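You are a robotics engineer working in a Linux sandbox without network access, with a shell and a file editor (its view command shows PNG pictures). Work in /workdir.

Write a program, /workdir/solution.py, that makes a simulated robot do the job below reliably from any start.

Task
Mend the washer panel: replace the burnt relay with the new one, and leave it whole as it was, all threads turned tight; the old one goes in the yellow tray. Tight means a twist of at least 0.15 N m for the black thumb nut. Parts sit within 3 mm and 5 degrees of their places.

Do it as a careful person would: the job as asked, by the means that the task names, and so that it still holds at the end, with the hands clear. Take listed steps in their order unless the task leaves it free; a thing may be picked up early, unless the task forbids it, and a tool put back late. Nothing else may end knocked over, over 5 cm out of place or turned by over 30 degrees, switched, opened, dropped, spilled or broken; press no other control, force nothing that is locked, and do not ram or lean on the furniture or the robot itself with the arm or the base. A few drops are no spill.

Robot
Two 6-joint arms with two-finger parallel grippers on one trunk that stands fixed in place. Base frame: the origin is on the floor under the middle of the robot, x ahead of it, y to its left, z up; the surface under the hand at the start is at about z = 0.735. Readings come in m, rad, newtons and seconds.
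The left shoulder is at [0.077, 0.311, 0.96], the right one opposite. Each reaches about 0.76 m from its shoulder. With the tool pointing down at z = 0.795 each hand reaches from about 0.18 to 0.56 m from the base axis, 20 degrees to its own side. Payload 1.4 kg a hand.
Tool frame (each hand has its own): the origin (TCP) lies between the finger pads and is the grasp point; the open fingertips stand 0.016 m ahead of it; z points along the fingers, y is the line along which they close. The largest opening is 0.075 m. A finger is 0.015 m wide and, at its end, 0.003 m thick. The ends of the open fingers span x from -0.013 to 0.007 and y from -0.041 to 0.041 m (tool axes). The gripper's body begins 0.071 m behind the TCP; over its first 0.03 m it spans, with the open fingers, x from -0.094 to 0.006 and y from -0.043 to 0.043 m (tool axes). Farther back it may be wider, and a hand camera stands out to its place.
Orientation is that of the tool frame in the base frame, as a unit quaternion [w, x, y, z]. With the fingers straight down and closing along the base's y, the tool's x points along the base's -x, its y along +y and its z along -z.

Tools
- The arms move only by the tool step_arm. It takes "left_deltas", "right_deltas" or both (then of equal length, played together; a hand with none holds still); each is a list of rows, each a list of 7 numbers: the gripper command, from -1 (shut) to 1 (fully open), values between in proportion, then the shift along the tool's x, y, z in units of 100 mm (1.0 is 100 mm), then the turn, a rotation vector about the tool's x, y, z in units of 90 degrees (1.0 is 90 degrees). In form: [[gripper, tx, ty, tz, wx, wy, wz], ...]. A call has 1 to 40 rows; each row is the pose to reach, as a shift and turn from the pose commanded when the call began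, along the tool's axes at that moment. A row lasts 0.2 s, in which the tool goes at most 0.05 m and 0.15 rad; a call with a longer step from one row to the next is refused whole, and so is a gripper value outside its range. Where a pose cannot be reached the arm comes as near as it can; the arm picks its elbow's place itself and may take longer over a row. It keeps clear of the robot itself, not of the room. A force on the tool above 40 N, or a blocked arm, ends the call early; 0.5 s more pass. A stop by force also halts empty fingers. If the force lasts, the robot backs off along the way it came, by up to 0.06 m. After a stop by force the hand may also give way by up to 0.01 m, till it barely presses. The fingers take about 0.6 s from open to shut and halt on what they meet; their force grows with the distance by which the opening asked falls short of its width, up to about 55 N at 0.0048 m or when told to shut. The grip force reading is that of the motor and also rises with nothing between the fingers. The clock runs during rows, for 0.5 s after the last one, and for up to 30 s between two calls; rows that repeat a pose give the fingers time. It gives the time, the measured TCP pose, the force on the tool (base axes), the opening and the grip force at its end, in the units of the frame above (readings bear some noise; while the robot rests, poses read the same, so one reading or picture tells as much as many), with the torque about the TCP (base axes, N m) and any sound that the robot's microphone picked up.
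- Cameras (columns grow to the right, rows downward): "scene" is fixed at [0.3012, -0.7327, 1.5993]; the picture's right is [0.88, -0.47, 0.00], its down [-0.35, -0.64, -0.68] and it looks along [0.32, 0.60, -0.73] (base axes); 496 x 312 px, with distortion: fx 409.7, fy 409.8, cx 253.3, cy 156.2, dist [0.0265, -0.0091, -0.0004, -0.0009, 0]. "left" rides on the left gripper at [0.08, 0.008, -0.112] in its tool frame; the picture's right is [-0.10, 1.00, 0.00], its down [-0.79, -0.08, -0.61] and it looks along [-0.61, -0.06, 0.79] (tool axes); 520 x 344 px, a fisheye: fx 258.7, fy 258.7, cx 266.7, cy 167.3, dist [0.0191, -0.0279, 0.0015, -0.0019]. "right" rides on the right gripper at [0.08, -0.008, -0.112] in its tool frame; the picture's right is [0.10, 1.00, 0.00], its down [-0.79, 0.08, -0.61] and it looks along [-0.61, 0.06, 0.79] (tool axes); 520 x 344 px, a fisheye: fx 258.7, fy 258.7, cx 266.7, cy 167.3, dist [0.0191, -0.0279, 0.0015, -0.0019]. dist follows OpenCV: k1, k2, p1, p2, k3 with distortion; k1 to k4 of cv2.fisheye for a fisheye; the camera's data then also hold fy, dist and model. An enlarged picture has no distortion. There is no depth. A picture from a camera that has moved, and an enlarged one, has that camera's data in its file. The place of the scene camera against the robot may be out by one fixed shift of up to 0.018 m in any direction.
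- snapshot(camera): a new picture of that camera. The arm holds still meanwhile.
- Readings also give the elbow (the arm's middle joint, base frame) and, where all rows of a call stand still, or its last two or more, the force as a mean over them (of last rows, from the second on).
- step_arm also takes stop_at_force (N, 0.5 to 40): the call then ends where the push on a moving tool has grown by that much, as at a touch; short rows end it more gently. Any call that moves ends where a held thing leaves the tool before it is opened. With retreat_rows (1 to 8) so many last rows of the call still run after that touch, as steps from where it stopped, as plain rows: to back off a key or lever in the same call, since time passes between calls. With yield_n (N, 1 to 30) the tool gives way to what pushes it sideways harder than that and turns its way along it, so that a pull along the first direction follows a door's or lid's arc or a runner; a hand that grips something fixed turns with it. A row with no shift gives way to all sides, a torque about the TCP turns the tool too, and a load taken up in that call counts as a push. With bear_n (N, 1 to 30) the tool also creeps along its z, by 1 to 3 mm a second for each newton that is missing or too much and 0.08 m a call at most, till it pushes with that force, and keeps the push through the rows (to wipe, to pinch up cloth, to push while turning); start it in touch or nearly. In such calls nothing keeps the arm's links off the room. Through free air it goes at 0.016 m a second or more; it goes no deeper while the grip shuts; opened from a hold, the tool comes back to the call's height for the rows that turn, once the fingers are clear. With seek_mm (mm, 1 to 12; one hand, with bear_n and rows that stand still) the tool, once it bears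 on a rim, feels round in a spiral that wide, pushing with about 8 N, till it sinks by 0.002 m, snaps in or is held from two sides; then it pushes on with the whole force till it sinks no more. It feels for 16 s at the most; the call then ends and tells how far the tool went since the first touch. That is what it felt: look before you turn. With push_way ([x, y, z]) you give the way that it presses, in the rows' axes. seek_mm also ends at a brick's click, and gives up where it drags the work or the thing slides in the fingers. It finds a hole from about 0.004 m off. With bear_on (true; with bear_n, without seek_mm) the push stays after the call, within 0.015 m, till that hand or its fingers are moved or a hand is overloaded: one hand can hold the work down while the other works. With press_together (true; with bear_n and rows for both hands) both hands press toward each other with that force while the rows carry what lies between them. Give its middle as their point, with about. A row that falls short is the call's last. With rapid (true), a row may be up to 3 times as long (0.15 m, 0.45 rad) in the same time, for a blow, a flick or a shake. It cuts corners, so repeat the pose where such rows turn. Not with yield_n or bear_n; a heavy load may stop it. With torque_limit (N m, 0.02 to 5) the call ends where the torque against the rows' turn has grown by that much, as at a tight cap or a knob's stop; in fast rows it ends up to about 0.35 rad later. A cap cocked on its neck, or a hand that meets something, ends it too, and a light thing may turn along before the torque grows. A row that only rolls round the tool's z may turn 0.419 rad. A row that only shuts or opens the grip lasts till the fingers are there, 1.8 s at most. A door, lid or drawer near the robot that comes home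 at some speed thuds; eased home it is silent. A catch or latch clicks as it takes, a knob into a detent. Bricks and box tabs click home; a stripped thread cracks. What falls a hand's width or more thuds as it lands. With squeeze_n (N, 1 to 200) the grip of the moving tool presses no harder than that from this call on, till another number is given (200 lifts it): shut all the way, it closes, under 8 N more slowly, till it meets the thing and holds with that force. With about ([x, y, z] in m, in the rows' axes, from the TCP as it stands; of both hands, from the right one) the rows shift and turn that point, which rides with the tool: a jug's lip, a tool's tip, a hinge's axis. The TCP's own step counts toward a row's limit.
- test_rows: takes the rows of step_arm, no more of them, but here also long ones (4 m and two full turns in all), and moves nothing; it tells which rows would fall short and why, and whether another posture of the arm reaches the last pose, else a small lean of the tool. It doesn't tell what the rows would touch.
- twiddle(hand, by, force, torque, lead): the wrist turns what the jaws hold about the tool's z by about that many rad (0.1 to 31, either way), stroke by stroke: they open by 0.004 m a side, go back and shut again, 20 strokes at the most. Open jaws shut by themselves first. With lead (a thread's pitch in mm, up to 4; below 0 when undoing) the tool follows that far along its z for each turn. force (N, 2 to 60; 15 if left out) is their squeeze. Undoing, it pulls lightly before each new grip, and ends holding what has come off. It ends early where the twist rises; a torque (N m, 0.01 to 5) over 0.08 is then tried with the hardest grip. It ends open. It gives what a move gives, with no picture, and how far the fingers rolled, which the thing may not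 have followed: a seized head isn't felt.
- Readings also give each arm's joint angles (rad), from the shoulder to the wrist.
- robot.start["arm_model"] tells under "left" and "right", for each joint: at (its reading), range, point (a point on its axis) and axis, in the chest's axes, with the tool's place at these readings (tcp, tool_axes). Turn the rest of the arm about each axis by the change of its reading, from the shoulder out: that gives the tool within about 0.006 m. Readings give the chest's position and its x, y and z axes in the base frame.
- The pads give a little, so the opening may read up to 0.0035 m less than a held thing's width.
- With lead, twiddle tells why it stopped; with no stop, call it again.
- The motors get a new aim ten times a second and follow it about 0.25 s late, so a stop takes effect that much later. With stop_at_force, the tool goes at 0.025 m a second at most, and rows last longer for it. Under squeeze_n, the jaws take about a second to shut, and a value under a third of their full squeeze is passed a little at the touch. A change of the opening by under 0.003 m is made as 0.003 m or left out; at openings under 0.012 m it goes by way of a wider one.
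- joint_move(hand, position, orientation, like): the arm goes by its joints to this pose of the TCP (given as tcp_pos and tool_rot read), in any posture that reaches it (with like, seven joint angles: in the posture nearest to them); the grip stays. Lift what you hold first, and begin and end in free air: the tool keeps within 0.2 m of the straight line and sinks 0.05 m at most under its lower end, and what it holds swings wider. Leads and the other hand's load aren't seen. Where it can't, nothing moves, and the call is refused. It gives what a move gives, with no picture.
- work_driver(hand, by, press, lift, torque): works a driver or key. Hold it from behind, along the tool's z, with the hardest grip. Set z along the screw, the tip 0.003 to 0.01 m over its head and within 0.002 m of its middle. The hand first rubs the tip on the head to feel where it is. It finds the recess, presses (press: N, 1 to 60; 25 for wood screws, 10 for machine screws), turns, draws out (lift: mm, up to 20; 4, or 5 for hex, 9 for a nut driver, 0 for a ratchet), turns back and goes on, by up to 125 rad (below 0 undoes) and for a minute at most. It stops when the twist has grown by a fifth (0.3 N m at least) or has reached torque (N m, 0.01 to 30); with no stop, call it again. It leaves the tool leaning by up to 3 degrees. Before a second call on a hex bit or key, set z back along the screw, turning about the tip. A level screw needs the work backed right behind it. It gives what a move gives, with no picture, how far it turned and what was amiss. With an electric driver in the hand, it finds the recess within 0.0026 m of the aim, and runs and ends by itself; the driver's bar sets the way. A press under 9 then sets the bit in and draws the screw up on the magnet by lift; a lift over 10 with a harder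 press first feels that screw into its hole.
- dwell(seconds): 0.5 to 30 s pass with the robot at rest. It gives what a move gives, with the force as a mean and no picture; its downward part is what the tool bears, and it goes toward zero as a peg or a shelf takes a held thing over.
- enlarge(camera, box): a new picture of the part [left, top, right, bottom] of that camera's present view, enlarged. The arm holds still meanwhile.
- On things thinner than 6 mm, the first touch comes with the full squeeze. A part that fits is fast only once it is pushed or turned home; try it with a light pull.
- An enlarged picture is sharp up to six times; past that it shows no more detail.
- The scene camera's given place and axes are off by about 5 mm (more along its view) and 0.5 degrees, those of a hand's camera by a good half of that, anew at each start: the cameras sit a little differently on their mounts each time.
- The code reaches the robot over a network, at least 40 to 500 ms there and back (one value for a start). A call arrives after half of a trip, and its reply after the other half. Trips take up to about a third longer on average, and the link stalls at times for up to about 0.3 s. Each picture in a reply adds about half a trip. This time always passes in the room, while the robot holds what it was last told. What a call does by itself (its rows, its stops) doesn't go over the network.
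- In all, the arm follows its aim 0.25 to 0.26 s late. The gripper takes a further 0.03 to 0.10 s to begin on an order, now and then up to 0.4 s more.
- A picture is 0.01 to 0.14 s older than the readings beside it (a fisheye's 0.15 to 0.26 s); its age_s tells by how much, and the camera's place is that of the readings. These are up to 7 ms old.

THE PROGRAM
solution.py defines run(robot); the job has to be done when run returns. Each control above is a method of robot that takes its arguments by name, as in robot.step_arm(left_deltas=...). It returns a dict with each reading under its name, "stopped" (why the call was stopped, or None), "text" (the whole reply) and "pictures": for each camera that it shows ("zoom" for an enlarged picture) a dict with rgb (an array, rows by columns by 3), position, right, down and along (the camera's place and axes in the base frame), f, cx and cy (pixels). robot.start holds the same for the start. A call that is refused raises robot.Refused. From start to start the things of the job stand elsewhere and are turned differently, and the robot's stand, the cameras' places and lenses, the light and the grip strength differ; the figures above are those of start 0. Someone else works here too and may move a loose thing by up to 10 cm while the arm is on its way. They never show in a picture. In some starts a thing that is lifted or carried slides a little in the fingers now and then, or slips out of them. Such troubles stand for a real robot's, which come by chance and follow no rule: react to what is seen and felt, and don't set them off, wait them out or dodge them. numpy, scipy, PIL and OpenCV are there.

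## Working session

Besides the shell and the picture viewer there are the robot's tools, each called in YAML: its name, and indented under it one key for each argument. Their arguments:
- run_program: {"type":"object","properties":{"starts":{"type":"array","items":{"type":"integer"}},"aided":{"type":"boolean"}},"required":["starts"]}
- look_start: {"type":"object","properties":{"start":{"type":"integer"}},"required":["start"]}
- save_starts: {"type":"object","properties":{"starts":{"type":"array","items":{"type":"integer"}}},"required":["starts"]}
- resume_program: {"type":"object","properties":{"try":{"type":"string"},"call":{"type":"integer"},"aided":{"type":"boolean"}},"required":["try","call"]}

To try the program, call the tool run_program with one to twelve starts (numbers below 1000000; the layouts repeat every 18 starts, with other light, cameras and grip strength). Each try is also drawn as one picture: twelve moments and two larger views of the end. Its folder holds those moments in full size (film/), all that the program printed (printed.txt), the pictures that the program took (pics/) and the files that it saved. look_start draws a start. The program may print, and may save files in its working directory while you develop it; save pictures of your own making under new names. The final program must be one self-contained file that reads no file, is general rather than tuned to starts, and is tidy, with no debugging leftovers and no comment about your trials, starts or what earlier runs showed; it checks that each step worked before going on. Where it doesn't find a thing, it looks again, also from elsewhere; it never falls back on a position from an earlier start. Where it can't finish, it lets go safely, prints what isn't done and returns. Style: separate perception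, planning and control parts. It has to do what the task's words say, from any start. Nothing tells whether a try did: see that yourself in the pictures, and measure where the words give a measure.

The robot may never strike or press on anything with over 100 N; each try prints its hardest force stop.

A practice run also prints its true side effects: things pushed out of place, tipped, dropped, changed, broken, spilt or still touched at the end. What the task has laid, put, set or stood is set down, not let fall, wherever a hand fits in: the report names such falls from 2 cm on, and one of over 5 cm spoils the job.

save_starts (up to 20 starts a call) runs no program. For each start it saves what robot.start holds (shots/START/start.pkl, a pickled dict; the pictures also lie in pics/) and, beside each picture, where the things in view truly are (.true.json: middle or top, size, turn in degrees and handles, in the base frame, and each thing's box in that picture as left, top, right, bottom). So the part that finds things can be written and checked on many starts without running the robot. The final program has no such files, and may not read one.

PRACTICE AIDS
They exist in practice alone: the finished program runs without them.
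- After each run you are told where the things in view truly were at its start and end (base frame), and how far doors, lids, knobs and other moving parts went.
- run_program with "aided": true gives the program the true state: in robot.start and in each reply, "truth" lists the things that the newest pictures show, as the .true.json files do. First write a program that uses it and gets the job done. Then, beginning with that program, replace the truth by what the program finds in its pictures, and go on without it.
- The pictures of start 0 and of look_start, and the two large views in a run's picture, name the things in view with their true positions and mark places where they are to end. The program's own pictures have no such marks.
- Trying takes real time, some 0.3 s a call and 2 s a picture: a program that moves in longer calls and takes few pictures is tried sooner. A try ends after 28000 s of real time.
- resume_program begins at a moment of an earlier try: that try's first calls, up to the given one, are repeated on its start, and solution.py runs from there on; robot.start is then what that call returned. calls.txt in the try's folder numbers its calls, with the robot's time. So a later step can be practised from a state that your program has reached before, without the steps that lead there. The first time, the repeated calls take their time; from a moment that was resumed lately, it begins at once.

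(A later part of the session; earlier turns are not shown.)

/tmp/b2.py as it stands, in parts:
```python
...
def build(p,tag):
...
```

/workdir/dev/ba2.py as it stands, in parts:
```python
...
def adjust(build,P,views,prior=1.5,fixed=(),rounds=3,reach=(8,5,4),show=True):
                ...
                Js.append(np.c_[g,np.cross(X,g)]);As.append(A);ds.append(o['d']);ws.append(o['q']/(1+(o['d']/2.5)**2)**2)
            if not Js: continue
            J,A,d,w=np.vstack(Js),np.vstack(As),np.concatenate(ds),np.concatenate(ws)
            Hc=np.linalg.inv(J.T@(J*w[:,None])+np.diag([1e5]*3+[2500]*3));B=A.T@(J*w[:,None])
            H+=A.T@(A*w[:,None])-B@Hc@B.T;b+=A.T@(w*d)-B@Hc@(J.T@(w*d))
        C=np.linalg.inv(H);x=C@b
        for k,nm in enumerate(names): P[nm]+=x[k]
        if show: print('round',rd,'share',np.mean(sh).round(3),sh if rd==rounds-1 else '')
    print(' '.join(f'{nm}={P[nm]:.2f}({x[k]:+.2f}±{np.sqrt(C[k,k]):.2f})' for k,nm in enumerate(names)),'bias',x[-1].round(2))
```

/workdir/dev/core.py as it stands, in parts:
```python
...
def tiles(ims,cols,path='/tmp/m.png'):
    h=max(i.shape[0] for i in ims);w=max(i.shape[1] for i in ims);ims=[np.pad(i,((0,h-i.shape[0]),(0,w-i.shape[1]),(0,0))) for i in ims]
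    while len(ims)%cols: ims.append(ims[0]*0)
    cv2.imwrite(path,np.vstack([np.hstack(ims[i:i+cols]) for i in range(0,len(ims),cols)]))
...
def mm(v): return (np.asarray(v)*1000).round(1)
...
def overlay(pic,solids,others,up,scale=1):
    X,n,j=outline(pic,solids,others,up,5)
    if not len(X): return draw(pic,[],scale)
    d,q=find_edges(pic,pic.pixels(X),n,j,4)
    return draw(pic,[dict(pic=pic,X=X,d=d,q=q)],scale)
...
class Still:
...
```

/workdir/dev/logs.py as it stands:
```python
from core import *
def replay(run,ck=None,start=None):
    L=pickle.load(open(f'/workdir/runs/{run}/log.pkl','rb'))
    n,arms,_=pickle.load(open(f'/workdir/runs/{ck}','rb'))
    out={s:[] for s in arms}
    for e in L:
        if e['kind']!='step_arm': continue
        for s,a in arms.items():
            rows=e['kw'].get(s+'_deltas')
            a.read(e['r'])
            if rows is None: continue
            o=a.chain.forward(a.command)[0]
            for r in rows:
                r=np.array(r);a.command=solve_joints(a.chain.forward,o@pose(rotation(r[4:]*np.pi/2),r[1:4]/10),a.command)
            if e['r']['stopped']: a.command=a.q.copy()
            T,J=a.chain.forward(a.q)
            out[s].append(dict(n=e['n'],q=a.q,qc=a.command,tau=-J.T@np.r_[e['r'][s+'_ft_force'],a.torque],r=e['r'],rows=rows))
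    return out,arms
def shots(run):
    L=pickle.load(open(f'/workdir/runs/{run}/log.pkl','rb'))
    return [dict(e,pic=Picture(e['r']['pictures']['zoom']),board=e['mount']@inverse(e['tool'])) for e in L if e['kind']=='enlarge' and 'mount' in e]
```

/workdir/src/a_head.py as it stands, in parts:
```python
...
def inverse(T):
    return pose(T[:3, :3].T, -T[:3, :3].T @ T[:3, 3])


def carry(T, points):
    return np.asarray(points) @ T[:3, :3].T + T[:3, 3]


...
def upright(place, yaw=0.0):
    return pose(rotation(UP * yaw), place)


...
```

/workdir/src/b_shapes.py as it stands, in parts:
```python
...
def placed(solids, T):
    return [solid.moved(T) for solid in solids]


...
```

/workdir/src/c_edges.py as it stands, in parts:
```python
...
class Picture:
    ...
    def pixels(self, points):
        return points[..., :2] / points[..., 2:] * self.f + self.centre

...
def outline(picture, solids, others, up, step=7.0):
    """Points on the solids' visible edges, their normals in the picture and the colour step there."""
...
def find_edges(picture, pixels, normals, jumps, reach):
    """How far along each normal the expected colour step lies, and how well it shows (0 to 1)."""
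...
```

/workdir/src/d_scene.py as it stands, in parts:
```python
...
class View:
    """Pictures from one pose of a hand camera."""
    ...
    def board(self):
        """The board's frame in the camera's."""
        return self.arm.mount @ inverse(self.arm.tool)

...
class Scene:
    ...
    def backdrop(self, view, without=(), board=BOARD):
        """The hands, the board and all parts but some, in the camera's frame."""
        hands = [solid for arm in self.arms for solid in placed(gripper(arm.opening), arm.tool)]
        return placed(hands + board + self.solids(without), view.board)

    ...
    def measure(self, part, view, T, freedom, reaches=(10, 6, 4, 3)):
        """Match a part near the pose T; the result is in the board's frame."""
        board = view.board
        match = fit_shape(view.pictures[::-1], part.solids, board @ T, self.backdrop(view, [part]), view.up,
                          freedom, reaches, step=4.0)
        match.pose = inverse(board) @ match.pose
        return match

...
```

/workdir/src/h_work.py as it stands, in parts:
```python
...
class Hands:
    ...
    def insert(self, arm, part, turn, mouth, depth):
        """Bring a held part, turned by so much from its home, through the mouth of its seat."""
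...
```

View /tmp/m.png

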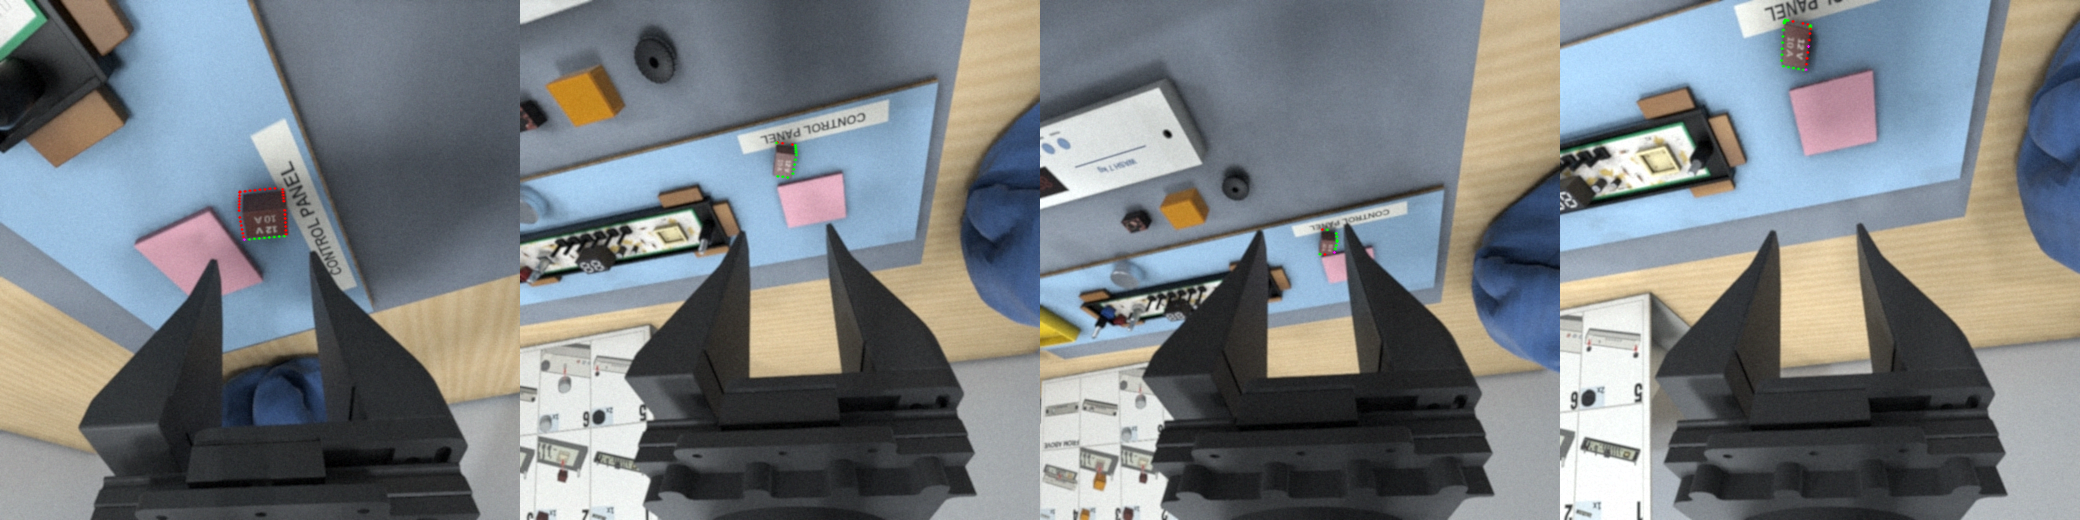

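```bash
cd /workdir; cat > dev/ba3.py <<'E'
"""fit size parameters of one part from views"""
from core import *
from scipy.optimize import minimize
def edge_res(sc,v,solids,T,part,reach=6):
    out=[]
    for pic in v.pictures:
        X,n,j=outline(pic,placed(solids,v.board@T),sc.backdrop(v,[part]),v.up,4)
        if len(X):
            d,q=find_edges(pic,pic.pixels(X),n,j,reach);out.append((pic,X,n,d,q))
    return out
def tune(build,P,cases,rounds=3,freedom=(.004,.004,.0004,.002,.002,.1)):
    """cases: (scene, view, part, T)"""
    names=list(P);cases=[list(c) for c in cases]
    for rd in range(rounds):
        H=np.eye(len(names))/1.**2;b=np.zeros(len(names));S=build(P);sh=[]
        D=[[ (s2.points-s.points)/.01 for s,s2 in zip(S,build({**P,k:P[k]+.01}))] for k in names]
        allp=np.vstack([s.points for s in S]);allD=[np.vstack(d) for d in D]
        ed=np.vstack([s.edges[:,:2]+o for s,o in zip(S,np.cumsum([0]+[len(s.points) for s in S]))])
        for c in cases:
            sc,v,part,T=c;part.solids=S
            m=sc.measure(part,v,T,freedom,(14,8,6,4));c[3]=T=m.pose;sh.append(round(m.share,2));F=v.board@T
            for pic,X,n,d,q in edge_res(sc,v,S,T,part)[-1:]:
                g=np.c_[n,-(n*X[:,:2]).sum(1)/X[:,2]]*(pic.f/X[:,2:])@F[:3,:3];Xb=carry(inverse(F),X)
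                a,bb=allp[ed[:,0]],allp[ed[:,1]];t=np.clip(((Xb[:,None]-a)*(bb-a)).sum(2)/((bb-a)**2).sum(1),0,1)
                k=np.linalg.norm(a+(bb-a)*t[...,None]-Xb[:,None],axis=2).argmin(1);t=t[np.arange(len(k)),k][:,None]
                A=np.stack([((dd[ed[k,0]]*(1-t)+dd[ed[k,1]]*t)*g).sum(1) for dd in allD],1)
                J=np.c_[g,np.cross(Xb,g)];w=.3*q/(1+(d/3)**2)**2
                Hc=np.linalg.inv(J.T@(J*w[:,None])+np.diag(1/np.array(freedom)**2));B=A.T@(J*w[:,None])
                H+=A.T@(A*w[:,None])-B@Hc@B.T;b+=A.T@(w*d)-B@Hc@(J.T@(w*d))
        C=np.linalg.inv(H);x=C@b
        for k,nm in enumerate(names): P[nm]+=x[k]
    print(sh,' '.join(f'{nm}={P[nm]:.2f}({x[k]:+.2f}±{np.sqrt(C[k,k]):.2f})' for k,nm in enumerate(names)),[mm(c[3][:3,3]) for c in cases[:3]])
    return cases
E
cat > /tmp/f2.py <<'E'
import sys;sys.path.insert(0,'/workdir/dev')
from logs import *
from ba3 import *
cases=[]
for run,ns in(('022',(414,417,420)),('024',(479,470))):
  sh={e['n']:e for e in shots(run+'_start9')}
  for n in ns:
    e=sh[n];a=Still('left',e['tool'],e['opening'],e['mount']);sc=Scene([a]);sc.fascia.fitted=False
    for p in sc.parts[1:]: p.pose=None
    cases.append((sc,View(a,[e['pic']]),sc.new_relay,upright([-.05,.212,.009],69*DEG)))
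cases=tune(lambda p:[box((-p['x'],p['x']),(-p['y'],p['y']),(p['b'],p['z']),(95,58,58))],dict(x=7.8,y=10.3,z=17,b=0),cases)
tiles([overlay(v.pictures[0],placed(p.solids,v.board@T),sc.backdrop(v,[p]),v.up) for sc,v,p,T in cases[:4]],4)
E
python3 /tmp/f2.py
```

```text
[0.44, 0.61, 0.53, 0.8, 0.8] x=7.78(-0.01±0.04) y=10.30(-0.02±0.05) z=17.14(+0.02±0.63) b=0.22(+0.05±0.72) [array([-51.6, 212.1,  10.3]), array([-50.6, 212.3,   9.4]), array([-50.8, 211.9,   9.6])]
```

View /tmp/m.png

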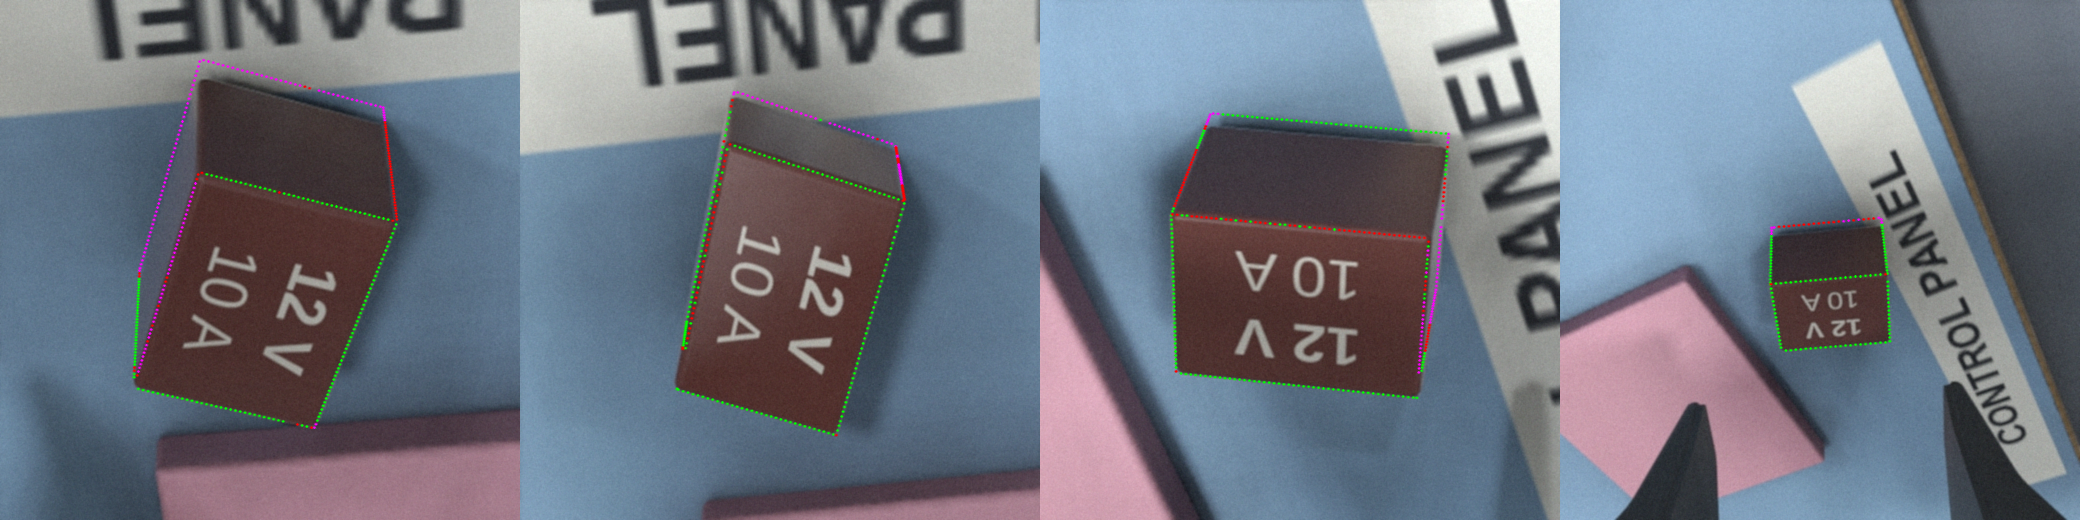

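```bash
cd /workdir; wc -l src/*.py dev/*.py solution.py; cat src/a_head.py src/b_shapes.py
```

```text
   109 src/a_head.py
   113 src/b_shapes.py
   224 src/c_edges.py
   233 src/d_scene.py
   126 src/e_model.py
   140 src/f_plan.py
   187 src/g_arm.py
   287 src/h_work.py
    39 dev/ba.py
    39 dev/ba2.py
    33 dev/ba3.py
   167 dev/core.py
    63 dev/ctl.py
   156 dev/fit.py
    43 dev/kin.py
    21 dev/logs.py
    21 dev/model.py
    32 dev/vis.py
    32 solution.py
  2065 total
"""Mend the washer panel: take it apart, swap the relay and put it together again.

Places are in the kit board's frame: the origin lies on the bench under the middle of the
panel, x points away from the robot, y to its left and z up. The hand cameras give each
hand's true pose in that frame by matching the edges of a shape model of the kit.
"""
import copy
import itertools

import cv2
import numpy as np
from scipy.ndimage import gaussian_filter1d, maximum_filter
from scipy.spatial import ConvexHull
from scipy.spatial.transform import Rotation

MM = 0.001
DEG = np.pi / 180
UP = np.array([0.0, 0.0, 1.0])


class Trouble(Exception):
    """A step did not work."""


class Slipped(Trouble):
    """A held thing has left the fingers."""


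# ======================================================================================
# Geometry
# ======================================================================================

def rotation(vector):
    return Rotation.from_rotvec(vector).as_matrix()


def turn_of(matrix):
    return Rotation.from_matrix(matrix).as_rotvec()


def pose(matrix=None, place=None):
    T = np.eye(4)
    if matrix is not None:
        T[:3, :3] = matrix
    if place is not None:
        T[:3, 3] = place
    return T


def inverse(T):
    return pose(T[:3, :3].T, -T[:3, :3].T @ T[:3, 3])


def carry(T, points):
    return np.asarray(points) @ T[:3, :3].T + T[:3, 3]


def twist(x):
    return pose(rotation(x[3:]), x[:3])


def upright(place, yaw=0.0):
    return pose(rotation(UP * yaw), place)


def shifted(T, by):
    return pose(T[:3, :3], T[:3, 3] + by)


def nudged(T, x):
    """T moved by x[:3] and turned about its own origin by x[3:], both in the outer axes."""
    return pose(rotation(x[3:]) @ T[:3, :3], T[:3, 3] + x[:3])


def gap(target, T):
    """The nudge that takes T to the target."""
    return np.r_[target[:3, 3] - T[:3, 3], turn_of(target[:3, :3] @ T[:3, :3].T)]


def swivelled(T, centre, angle):
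    """T turned about the upright line through a point."""
    return upright(centre, angle) @ pose(None, -np.array(centre)) @ T


def level(angle):
    return np.array([np.cos(angle), np.sin(angle), 0.0])


def yaw_of(T):
    return np.arctan2(T[1, 0] - T[0, 1], T[0, 0] + T[1, 1])


def tilt_of(T):
    return np.arccos(np.clip(T[2, 2], -1, 1))


def wrap(angle, period=2 * np.pi):
    return (angle + period / 2) % period - period / 2


def skew(v):
    return np.array([[0, -v[2], v[1]], [v[2], 0, -v[0]], [-v[1], v[0], 0]])


def squared(matrix):
    u, _, vt = np.linalg.svd(matrix)
    return u @ vt


# ======================================================================================
# Shapes of the kit and the gripper (mm)
# ======================================================================================

class Solid:
    """A convex lump of one colour. The edges of a dull one are not matched."""

    def __init__(self, corners, colour, dull=False):
        self.points = np.array(corners, float) * MM
        self.colour = np.array(colour, float)
        self.dull = dull
        hull = ConvexHull(self.points)
        planes, face = np.unique(np.round(hull.equations, 7) + 0.0, axis=0, return_inverse=True)
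        self.normals, self.offsets = planes[:, :3], planes[:, 3]
        self.edges = np.array([
            [*np.delete(triangle, k), face[i], face[j]]
            for i, triangle in enumerate(hull.simplices)
            for k, j in enumerate(hull.neighbors[i])
            if i < j and self.normals[face[i]] @ self.normals[face[j]] < 0.9999])
        self.crease = (self.normals[self.edges[:, 2]] * self.normals[self.edges[:, 3]]).sum(1) < 0.8

    def moved(self, T):
        other = copy.copy(self)
        other.points = carry(T, self.points)
        other.normals = self.normals @ T[:3, :3].T
        other.offsets = self.offsets - other.normals @ T[:3, 3]
        return other

    def distance(self, points):
        """A lower bound of each point's distance; below zero inside."""
        return (points @ self.normals.T + self.offsets).max(-1)

    def frame(self):
        """Points along the edges."""
        a, b = self.points[self.edges[:, 0]], self.points[self.edges[:, 1]]
        return np.vstack([a + (b - a) * s for s in np.linspace(0, 1, 9)])


def placed(solids, T):
    return [solid.moved(T) for solid in solids]


def box(xs, ys, zs, colour, **more):
    return Solid([(x, y, z) for x in xs for y in ys for z in zs], colour, **more)


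def drum(x, y, rings, colour, sides=32, **more):
    angles = np.arange(sides) * 2 * np.pi / sides
    return Solid([(x + r * np.cos(a), y + r * np.sin(a), z) for r, z in rings for a in angles], colour, **more)


MAT = (125, 132, 150)
BLACK = (35, 35, 38)
BROWN = (150, 108, 72)
STEEL = (190, 193, 198)
BUTTONS = (40, 25, 10, -5, -20, -35)
STUD_Y, SHAFT_Y, SOCKET_Y = 122, -66, 82

BOARD = [box((-80, 80), (-335, 335), (0, 8), (130, 95, 60), dull=True),
         box((-79, 79), (-334, 334), (8, 9), (140, 175, 215)),
         box((-25, 25), (200, 260), (9, 15), (235, 175, 200)),
         box((-76, -60), (175, 285), (9, 9.2), (225, 225, 220)),
         *[box((-20, 20), (136 * s, 150 * s), (9, 17), BROWN) for s in (-1, 1)],
         *[box((30 * r, 42 * r), (90 * s, 130 * s), (9, 17), BROWN) for r in (-1, 1) for s in (-1, 1)]]
HOUSING = [box((-28.8, 28.8), (-135, 135), (9, 11), BLACK),
           *[box((26.3 * s, 28.8 * s), (-135, 135), (9, 21), BLACK) for s in (-1, 1)],
           *[box((-28.8, 28.8), (132.5 * s, 135 * s), (9, 21), BLACK) for s in (-1, 1)],
           box((-22.6, 22.6), (-115.1, 115.1), (15.4, 17), (15, 135, 75)),
           box((-20.55, 20.55), (-113, 113), (17, 17.1), (200, 198, 192)),
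           box((-10.9, 10.9), (SOCKET_Y - 13.4, SOCKET_Y + 13.4), (17, 24.4), (190, 182, 132)),
           box((-2, 17.8), (-21.5, 5.4), (17, 38.7), (52, 50, 50)),
           *[box((-19.5, -10.5), (y - 4.5, y + 4.5), (17, 21.9), BLACK) for y in BUTTONS],
           *[drum(-15, y, [(2.05, 20), (2.05, 39.5)], BLACK, sides=8) for y in BUTTONS],
           *[drum(0, y, [(6.3, 11), (6.3, 40)], BLACK, sides=16) for y in (STUD_Y, -STUD_Y)],
           *[drum(0, y, [(3, 40), (3, 56), (2, 57)], (140, 142, 146), sides=16) for y in (STUD_Y, -STUD_Y, SHAFT_Y)],
           *[drum(x, y, [(3.5, 17), (3.5, top)], BLACK, sides=8, dull=True)
             for x, y, top in ((9, 34, 28), (9, 19, 31), (12, -88, 29))],
           box((-7, 7), (SHAFT_Y - 7, SHAFT_Y + 7), (17, 24), STEEL, dull=True),
           drum(0, SHAFT_Y, [(4.5, 24), (4.5, 40)], STEEL, sides=8, dull=True),
           box((7, 20), (-109, -101), (17, 26), (130, 35, 40), dull=True),
           box((-16, -1), (-109, -101), (17, 26), (30, 70, 170), dull=True)]
FASCIA = [box((-29, 29), (-135, 135), (0, 24), (235, 237, 238)),
          box((-4, 20), (-25, 9), (24, 24.2), (45, 42, 45)),
          *[drum(-15, y, [(4.5, 24), (4.5, 24.5)], (125, 155, 200)) for y in BUTTONS[:-1]],
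          drum(-15, BUTTONS[-1], [(4.5, 24), (4.5, 24.5)], (205, 55, 50))]
HOOD = [box((-13.9, 13.9), (-16.45, 16.45), (0, 23), (240, 165, 35))]
NEW_RELAY = [box((-8, 8), (-10.5, 10.5), (0, 17), (100, 52, 50))]
OLD_RELAY = [box((-8, 8), (-10.5, 10.5), (0, 17), (48, 38, 40))]
NUT = [drum(0, 0, [(12.4, 5), (12.4, 13), (10.5, 14)], BLACK), drum(0, 0, [(8, 0), (8, 5)], BLACK)]
KNOB = [drum(0, 0, [(16, 0), (16, 17), (15, 18)], STEEL)]
TRAY = [box((-40, 40), (-50, 50), (0, 22), (225, 190, 40))]

FULL_OPENING = 0.075
FINGER_TIP = [(6.1, 0, 15.7), (6.1, 2, 15.7), (6.5, 0, 14.7), (6.5, 2.7, 14.7), (-5.5, 0, 16), (-5.5, 2, 16),
              (6, 0.3, -9), (4.7, 7.9, -9), (-29.7, 0.8, -9), (-29.7, 5, -9)]
FINGER_ROOT = [(6, 0.3, -9), (4.7, 7.9, -9), (-29.7, 0.8, -9), (-29.7, 5, -9),
               (6, 3, -52), (6, 30, -52), (-72, 3, -52), (-72, 20, -52)]
FINGERS = {side: [Solid([(x, side * y, z) for x, y, z in corners], BLACK, dull=dull)
                  for corners, dull in ((FINGER_TIP, False), (FINGER_ROOT, True))] for side in (-1, 1)}
PALM = box((-94, 10), (-75, 75), (-110, -50), BLACK, dull=True)
WRIST = box((-76, 0), (-36, 36), (-260, -110), BLACK, dull=True)
FINGER_BALLS = [(0, 2, 2, 7), (-12, 3, -4, 7), (-2, 4, -14, 9), (-22, 4, -14, 8), (-4, 7, -32, 12), (-26, 6, -32, 12),
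                (-46, 6, -34, 11), (-8, 11, -56, 16), (-36, 11, -56, 16), (-64, 10, -56, 16), (-90, 8, -58, 13)]
BODY_BALLS = [*[(x, y, -78, 16) for x in (-6, -44, -84) for y in (-30, 30)], (-88, 0, -96, 16),
              (-44, 0, -100, 31), (-44, 0, -132, 32), (80, 0, -115, 24), (45, 0, -120, 10), (10, 0, -120, 10)]


def gripper(opening):
    """The gripper's solids in the tool's frame."""
    return [PALM, WRIST] + [solid.moved(pose(None, [0, side * opening / 2, 0]))
                            for side, solids in FINGERS.items() for solid in solids]
```

```bash
cd /workdir; cat src/c_edges.py
```

```text
# ======================================================================================
# Perception: matching shapes to pictures (all in the camera's frame)
# ======================================================================================

HUE_FIRST = (np.eye(3) - 0.6 / 3).astype(np.float32)      # plays brightness down, and shadows with it
BLOOM = 0.3                                               # px by which light spreads into dark


class Picture:
    """An enlarged, hence undistorted, picture."""

    def __init__(self, data):
        self.rgb = data['rgb'].astype(np.float32)
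        self.f = data['f']
        self.centre = np.array([data['cx'], data['cy']])
        self.size = np.array(self.rgb.shape[1::-1])

    def pixels(self, points):
        return points[..., :2] / points[..., 2:] * self.f + self.centre

    def rays(self, pixels):
        return np.c_[(pixels - self.centre) / self.f, np.ones(len(pixels))]

    def colours(self, pixels):
        pixels = pixels.astype(np.float32)
        return cv2.remap(self.rgb, pixels[..., 0], pixels[..., 1], cv2.INTER_LINEAR,
                         borderMode=cv2.BORDER_REPLICATE)


def camera_pose(data):
    return pose(squared(np.array([data['right'], data['down'], data['along']]).T), data['position'])


def cast(solids, rays):
    """Depth, index of the solid (-1 for none) and face normal that each ray meets."""
    depth, which, normal = np.full(len(rays), np.inf), np.full(len(rays), -1), np.zeros((len(rays), 3))
    for i, solid in enumerate(solids):
        z = solid.points[:, 2:]
        if z.max() < 0.01:
            continue
        near = np.arange(len(rays))
        if z.min() > 0.01:
            seen = solid.points[:, :2] / z
            near = near[((rays[:, :2] >= seen.min(0)) & (rays[:, :2] <= seen.max(0))).all(1)]
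        if not len(near):
            continue
        slope = rays[near] @ solid.normals.T
        t = -solid.offsets / np.where(np.abs(slope) < 1e-12, 1e-12, slope)
        entries = np.where(slope < 0, t, -np.inf)
        face, entry = entries.argmax(1), entries.max(1)
        hit = (entry <= np.where(slope < 0, np.inf, t).min(1)) & (entry > 0) & (entry < depth[near])
        near = near[hit]
        depth[near], which[near], normal[near] = entry[hit], i, solid.normals[face[hit]]
    return depth, which, normal


def shade(solids, which, normal, up):
    colours = np.array([solid.colour for solid in solids] + [MAT])
    return colours[which] * np.where(which < 0, 1, 0.68 + 0.32 * (normal @ up))[:, None]


def outline(picture, solids, others, up, step=7.0):
    """Points on the solids' visible edges, their normals in the picture and the colour step there."""
    points, ways, owner = [np.zeros((0, 3))], [np.zeros((0, 3))], [np.zeros(0, int)]
    for i, solid in enumerate(solids):
        if solid.dull:
            continue
        front = solid.offsets[solid.edges[:, 2:]] > 0
        shown = (front[:, 0] != front[:, 1]) | (front[:, 0] & solid.crease)
        a, b = solid.points[solid.edges[shown, 0]], solid.points[solid.edges[shown, 1]]
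        if not len(a):
            continue
        length = np.linalg.norm(b - a, axis=1) * picture.f / np.maximum((a[:, 2] + b[:, 2]) / 2, 0.12)
        ends = np.cumsum(length)
        marks = np.arange(step / 2, ends[-1], step)
        k = np.searchsorted(ends, marks)
        points.append(b[k] + (a - b)[k] * ((ends[k] - marks) / length[k])[:, None])
        ways.append((b - a)[k])
        owner.append(np.full(len(k), i))
    points, ways, owner = np.vstack(points), np.vstack(ways), np.concatenate(owner)
    pixels = picture.pixels(points)
    keep = (points[:, 2] > 0.04) & ((pixels > 4) & (pixels < picture.size - 5)).all(1)
    points, ways, owner, pixels = points[keep], ways[keep], owner[keep], pixels[keep]
    along = ways[:, :2] - points[:, :2] / points[:, 2:] * ways[:, 2:]
    normals = along[:, ::-1] * [-1, 1] / (np.linalg.norm(along, axis=1)[:, None] + 1e-12)
    probes = pixels + np.array([-2.5, -0.15, 0.15, 2.5])[:, None, None] * normals
    everything = solids + others
    depth, which, faces = cast(everything, picture.rays(probes.reshape(-1, 2)))
    colour = shade(everything, which, faces, up).reshape(4, -1, 3)
    behind = depth.reshape(4, -1)[1:3] - points[:, 2]
    seen = ((which.reshape(4, -1)[1:3] == owner) & (behind < MM)).any(0) & (behind.min(0) > -MM)
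    steps = np.linalg.norm(np.diff(colour, axis=0), axis=2)
    keep = seen & (steps[0] < 25) & (steps[1] > 40) & (steps[2] < 25)
    return points[keep], normals[keep], (colour[2] - colour[1])[keep]


def find_edges(picture, pixels, normals, jumps, reach):
    """How far along each normal the expected colour step lies, and how well it shows (0 to 1)."""
    offsets = np.arange(-reach - 4, reach + 4.1)
    line = pixels[:, None] + offsets[None, :, None] * normals[:, None]
    aside = (normals[:, ::-1] * [1, -1])[:, None]
    profile = sum(picture.colours(line + k * aside) for k in range(-2, 3)) / 5
    slope = gaussian_filter1d(profile @ HUE_FIRST, 1.1, axis=1, order=1)[:, 3:-3]
    jumps = jumps @ HUE_FIRST
    offsets = offsets[4:-4]
    size = np.linalg.norm(jumps, axis=1)[:, None]
    rise = np.einsum('nrc,nc->nr', slope, jumps / size)
    before, here, after = rise[:, :-2], rise[:, 1:-1], rise[:, 2:]
    likeness = here / (np.linalg.norm(slope[:, 1:-1], axis=2) + 1e-6)
    strength = np.clip(here / (0.12 * size), 0, 1)
    peak = (here >= before) & (here > after) & (likeness > 0.55) & (here > 1.2) & (strength > 0.25)
    score = peak * strength * likeness * np.exp(-0.5 * (offsets / reach) ** 2)
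    best = np.arange(len(pixels)), score.argmax(1)
    a, b, c = before[best], here[best], after[best]
    found = score[best] > 0
    distance = offsets[best[1]] + 0.5 * (a - c) / np.minimum(a - 2 * b + c, -1e-6) + BLOOM * np.sign(jumps.sum(1))
    return distance * found, strength[best] * found


class Match:
    """A fitted pose; count edge points, a share of all that should show, agree with it."""

    def __init__(self, T, count=0, share=0.0, spread=None):
        self.pose, self.count, self.share, self.spread = T, count, share, spread


def fit_shape(pictures, solids, T, others, up, freedom, reaches=(10, 6, 3, 3), pivot=None, step=7.0):
    """Refine the pose T of a shape. Freedom is how far it may stray along and about the pivot's axes."""
    pivot = np.eye(4) if pivot is None else pivot
    prior, moved = np.diag(1 / np.array(freedom, float) ** 2), np.zeros(6)
    for reach in reaches:
        shape, frame, rows = placed(solids, T), T @ pivot, []
        for picture in pictures:
            points, normals, jumps = outline(picture, shape, others, up, step)
            if not len(points):
                continue
            span = max(3, round(reach * (picture.f / pictures[0].f) ** 0.7))
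            distance, weight = find_edges(picture, picture.pixels(points), normals, jumps, span)
            pull = np.c_[normals, -(normals * points[:, :2]).sum(1) / points[:, 2]] * (picture.f / points[:, 2:])
            rows.append(np.c_[pull @ frame[:3, :3], np.cross(points - frame[:3, 3], pull) @ frame[:3, :3],
                              distance, weight, np.full(len(points), span)])
        if not rows:
            return Match(T)
        rows = np.vstack(rows)
        J, (distance, weight, span) = rows[:, :6], rows[:, 6:].T
        change = np.zeros(6)
        for width in np.geomspace(0.6, 0.15, 8):
            trust = 0.4 * weight / (1 + ((distance - J @ change) / np.maximum(width * span, 0.7)) ** 2) ** 2
            information = J.T @ (J * trust[:, None]) + prior
            change = np.linalg.solve(information, J.T @ (trust * distance) - prior @ moved)
        moved += change
        T = frame @ twist(change) @ inverse(pivot)
    good = (weight > 0) & (np.abs(distance - J @ change) < 1.3)
    return Match(T, int(good.sum()), float(good.mean()), np.linalg.inv(information))


def sweep(picture, solids, T, others, up, frame, ranges, keep=1, blur=2.5, step=12.0):
    """Try a grid of shifts and turns in the given frame; the poses whose edges match best."""
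    points, normals, jumps = outline(picture, placed(solids, T), others, up, step)
    if not len(points):
        return [T]
    soft = cv2.GaussianBlur(picture.rgb, (0, 0), blur)
    slopes = np.concatenate([cv2.Sobel(soft, -1, 1, 0), cv2.Sobel(soft, -1, 0, 1)], 2) / 8
    slopes /= np.linalg.norm(slopes, axis=2, keepdims=True) + 3
    jumps = jumps / np.linalg.norm(jumps, axis=1)[:, None]
    wanted = np.c_[normals[:, :1] * jumps, normals[:, 1:] * jumps].astype(np.float32)
    cells = np.stack(np.meshgrid(*[np.arange(np.size(r)) for r in ranges], indexing='ij'), -1).reshape(-1, 6)
    grid = np.stack([np.atleast_1d(r)[c] for r, c in zip(ranges, cells.T)], 1).astype(float)
    local, scores = carry(inverse(frame), points), []
    for part in np.array_split(grid, len(grid) // 500 + 1):
        tried = carry(frame, local @ rotation(part[:, 3:]).transpose(0, 2, 1) + part[:, None, :3])
        pixels = np.rint(picture.pixels(tried)).astype(int)
        inside = ((pixels >= 0) & (pixels < picture.size)).all(2)
        pixels = np.clip(pixels, 0, picture.size - 1)
        agreement = np.einsum('knc,nc->kn', slopes[pixels[..., 1], pixels[..., 0]], wanted)
        scores.append((np.maximum(agreement, 0) ** 2 * inside).mean(1))
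    scores, poses = np.concatenate(scores), []
    for _ in range(keep):
        best = scores.argmax()
        poses.append(frame @ twist(grid[best]) @ inverse(frame) @ T)
        scores[np.abs(cells - cells[best]).max(1) <= 2] = -1
    return poses


def likeness(rgb, colour):
    """How well colours agree, from 0 to 1."""
    difference = (np.log(rgb + 25.0) - np.log(np.array(colour) + 25.0)) @ HUE_FIRST
    return np.exp(-0.5 * (difference ** 2).sum(-1) / 0.2 ** 2)


def white_balance(picture, solids, up):
    """The gains that turn the picture's colours into the model's, judged on the board and the mat."""
    pixels = np.array(list(itertools.product(*[np.linspace(5, size - 6, 36) for size in picture.size])))
    _, which, normal = cast(solids, picture.rays(pixels))
    model, seen = shade(solids, which, normal, up), picture.colours(pixels[None])[0]
    usable = (model.min(1) > 100) & (seen.max(1) < 250) & (seen[:, 2] > 0.95 * seen[:, 0]) & (seen.min(1) > 40)
    return np.median(model[usable] / seen[usable], axis=0) if usable.sum() > 30 else np.ones(3)


def blobs(score, footprint, yaws, keep):
    """Cells and yaws at which a footprint (corners, in cells) covers a high score and is ringed by a low one."""
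    radius = int(np.linalg.norm(footprint, axis=1).max()) + 6
    best, turn = np.full(score.shape, -1.0, np.float32), np.zeros(score.shape)
    for yaw in yaws:
        inner = np.zeros((2 * radius + 1,) * 2, np.uint8)
        corners = (footprint @ rotation(UP * yaw)[:2, :2].T)[:, ::-1] + radius
        cv2.fillConvexPoly(inner, cv2.convexHull(np.rint(corners * 16).astype(np.int32)), 1, shift=4)
        ring = cv2.dilate(inner, np.ones((11, 11), np.uint8)) - cv2.dilate(inner, np.ones((3, 3), np.uint8))
        here = cv2.filter2D(score, -1, (inner / inner.sum() - ring / ring.sum()).astype(np.float32),
                            borderType=cv2.BORDER_CONSTANT)
        turn[here > best] = yaw
        best = np.maximum(best, here)
    peaks = np.argwhere((best == maximum_filter(best, 11)) & (best > 0.06))
    return [(cell, turn[tuple(cell)]) for cell in sorted(peaks, key=lambda cell: -best[tuple(cell)])[:keep]]


def lettering_upright(picture, T, height):
    """Whether the relay's bold line of print lies toward its own x."""
    x, y = np.meshgrid(np.arange(-7, 7.1, 0.2) * MM, np.arange(-9, 9.1, 0.2) * MM, indexing='ij')
    green = picture.colours(picture.pixels(carry(T, np.stack([x, y, np.full_like(x, height)], -1))))[..., 1] ** 2
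    ink = np.maximum(green - 1.3 * cv2.morphologyEx(green, cv2.MORPH_OPEN, np.ones((15, 15))), 0)
    return (ink * np.sign(x)).sum() > 0
```

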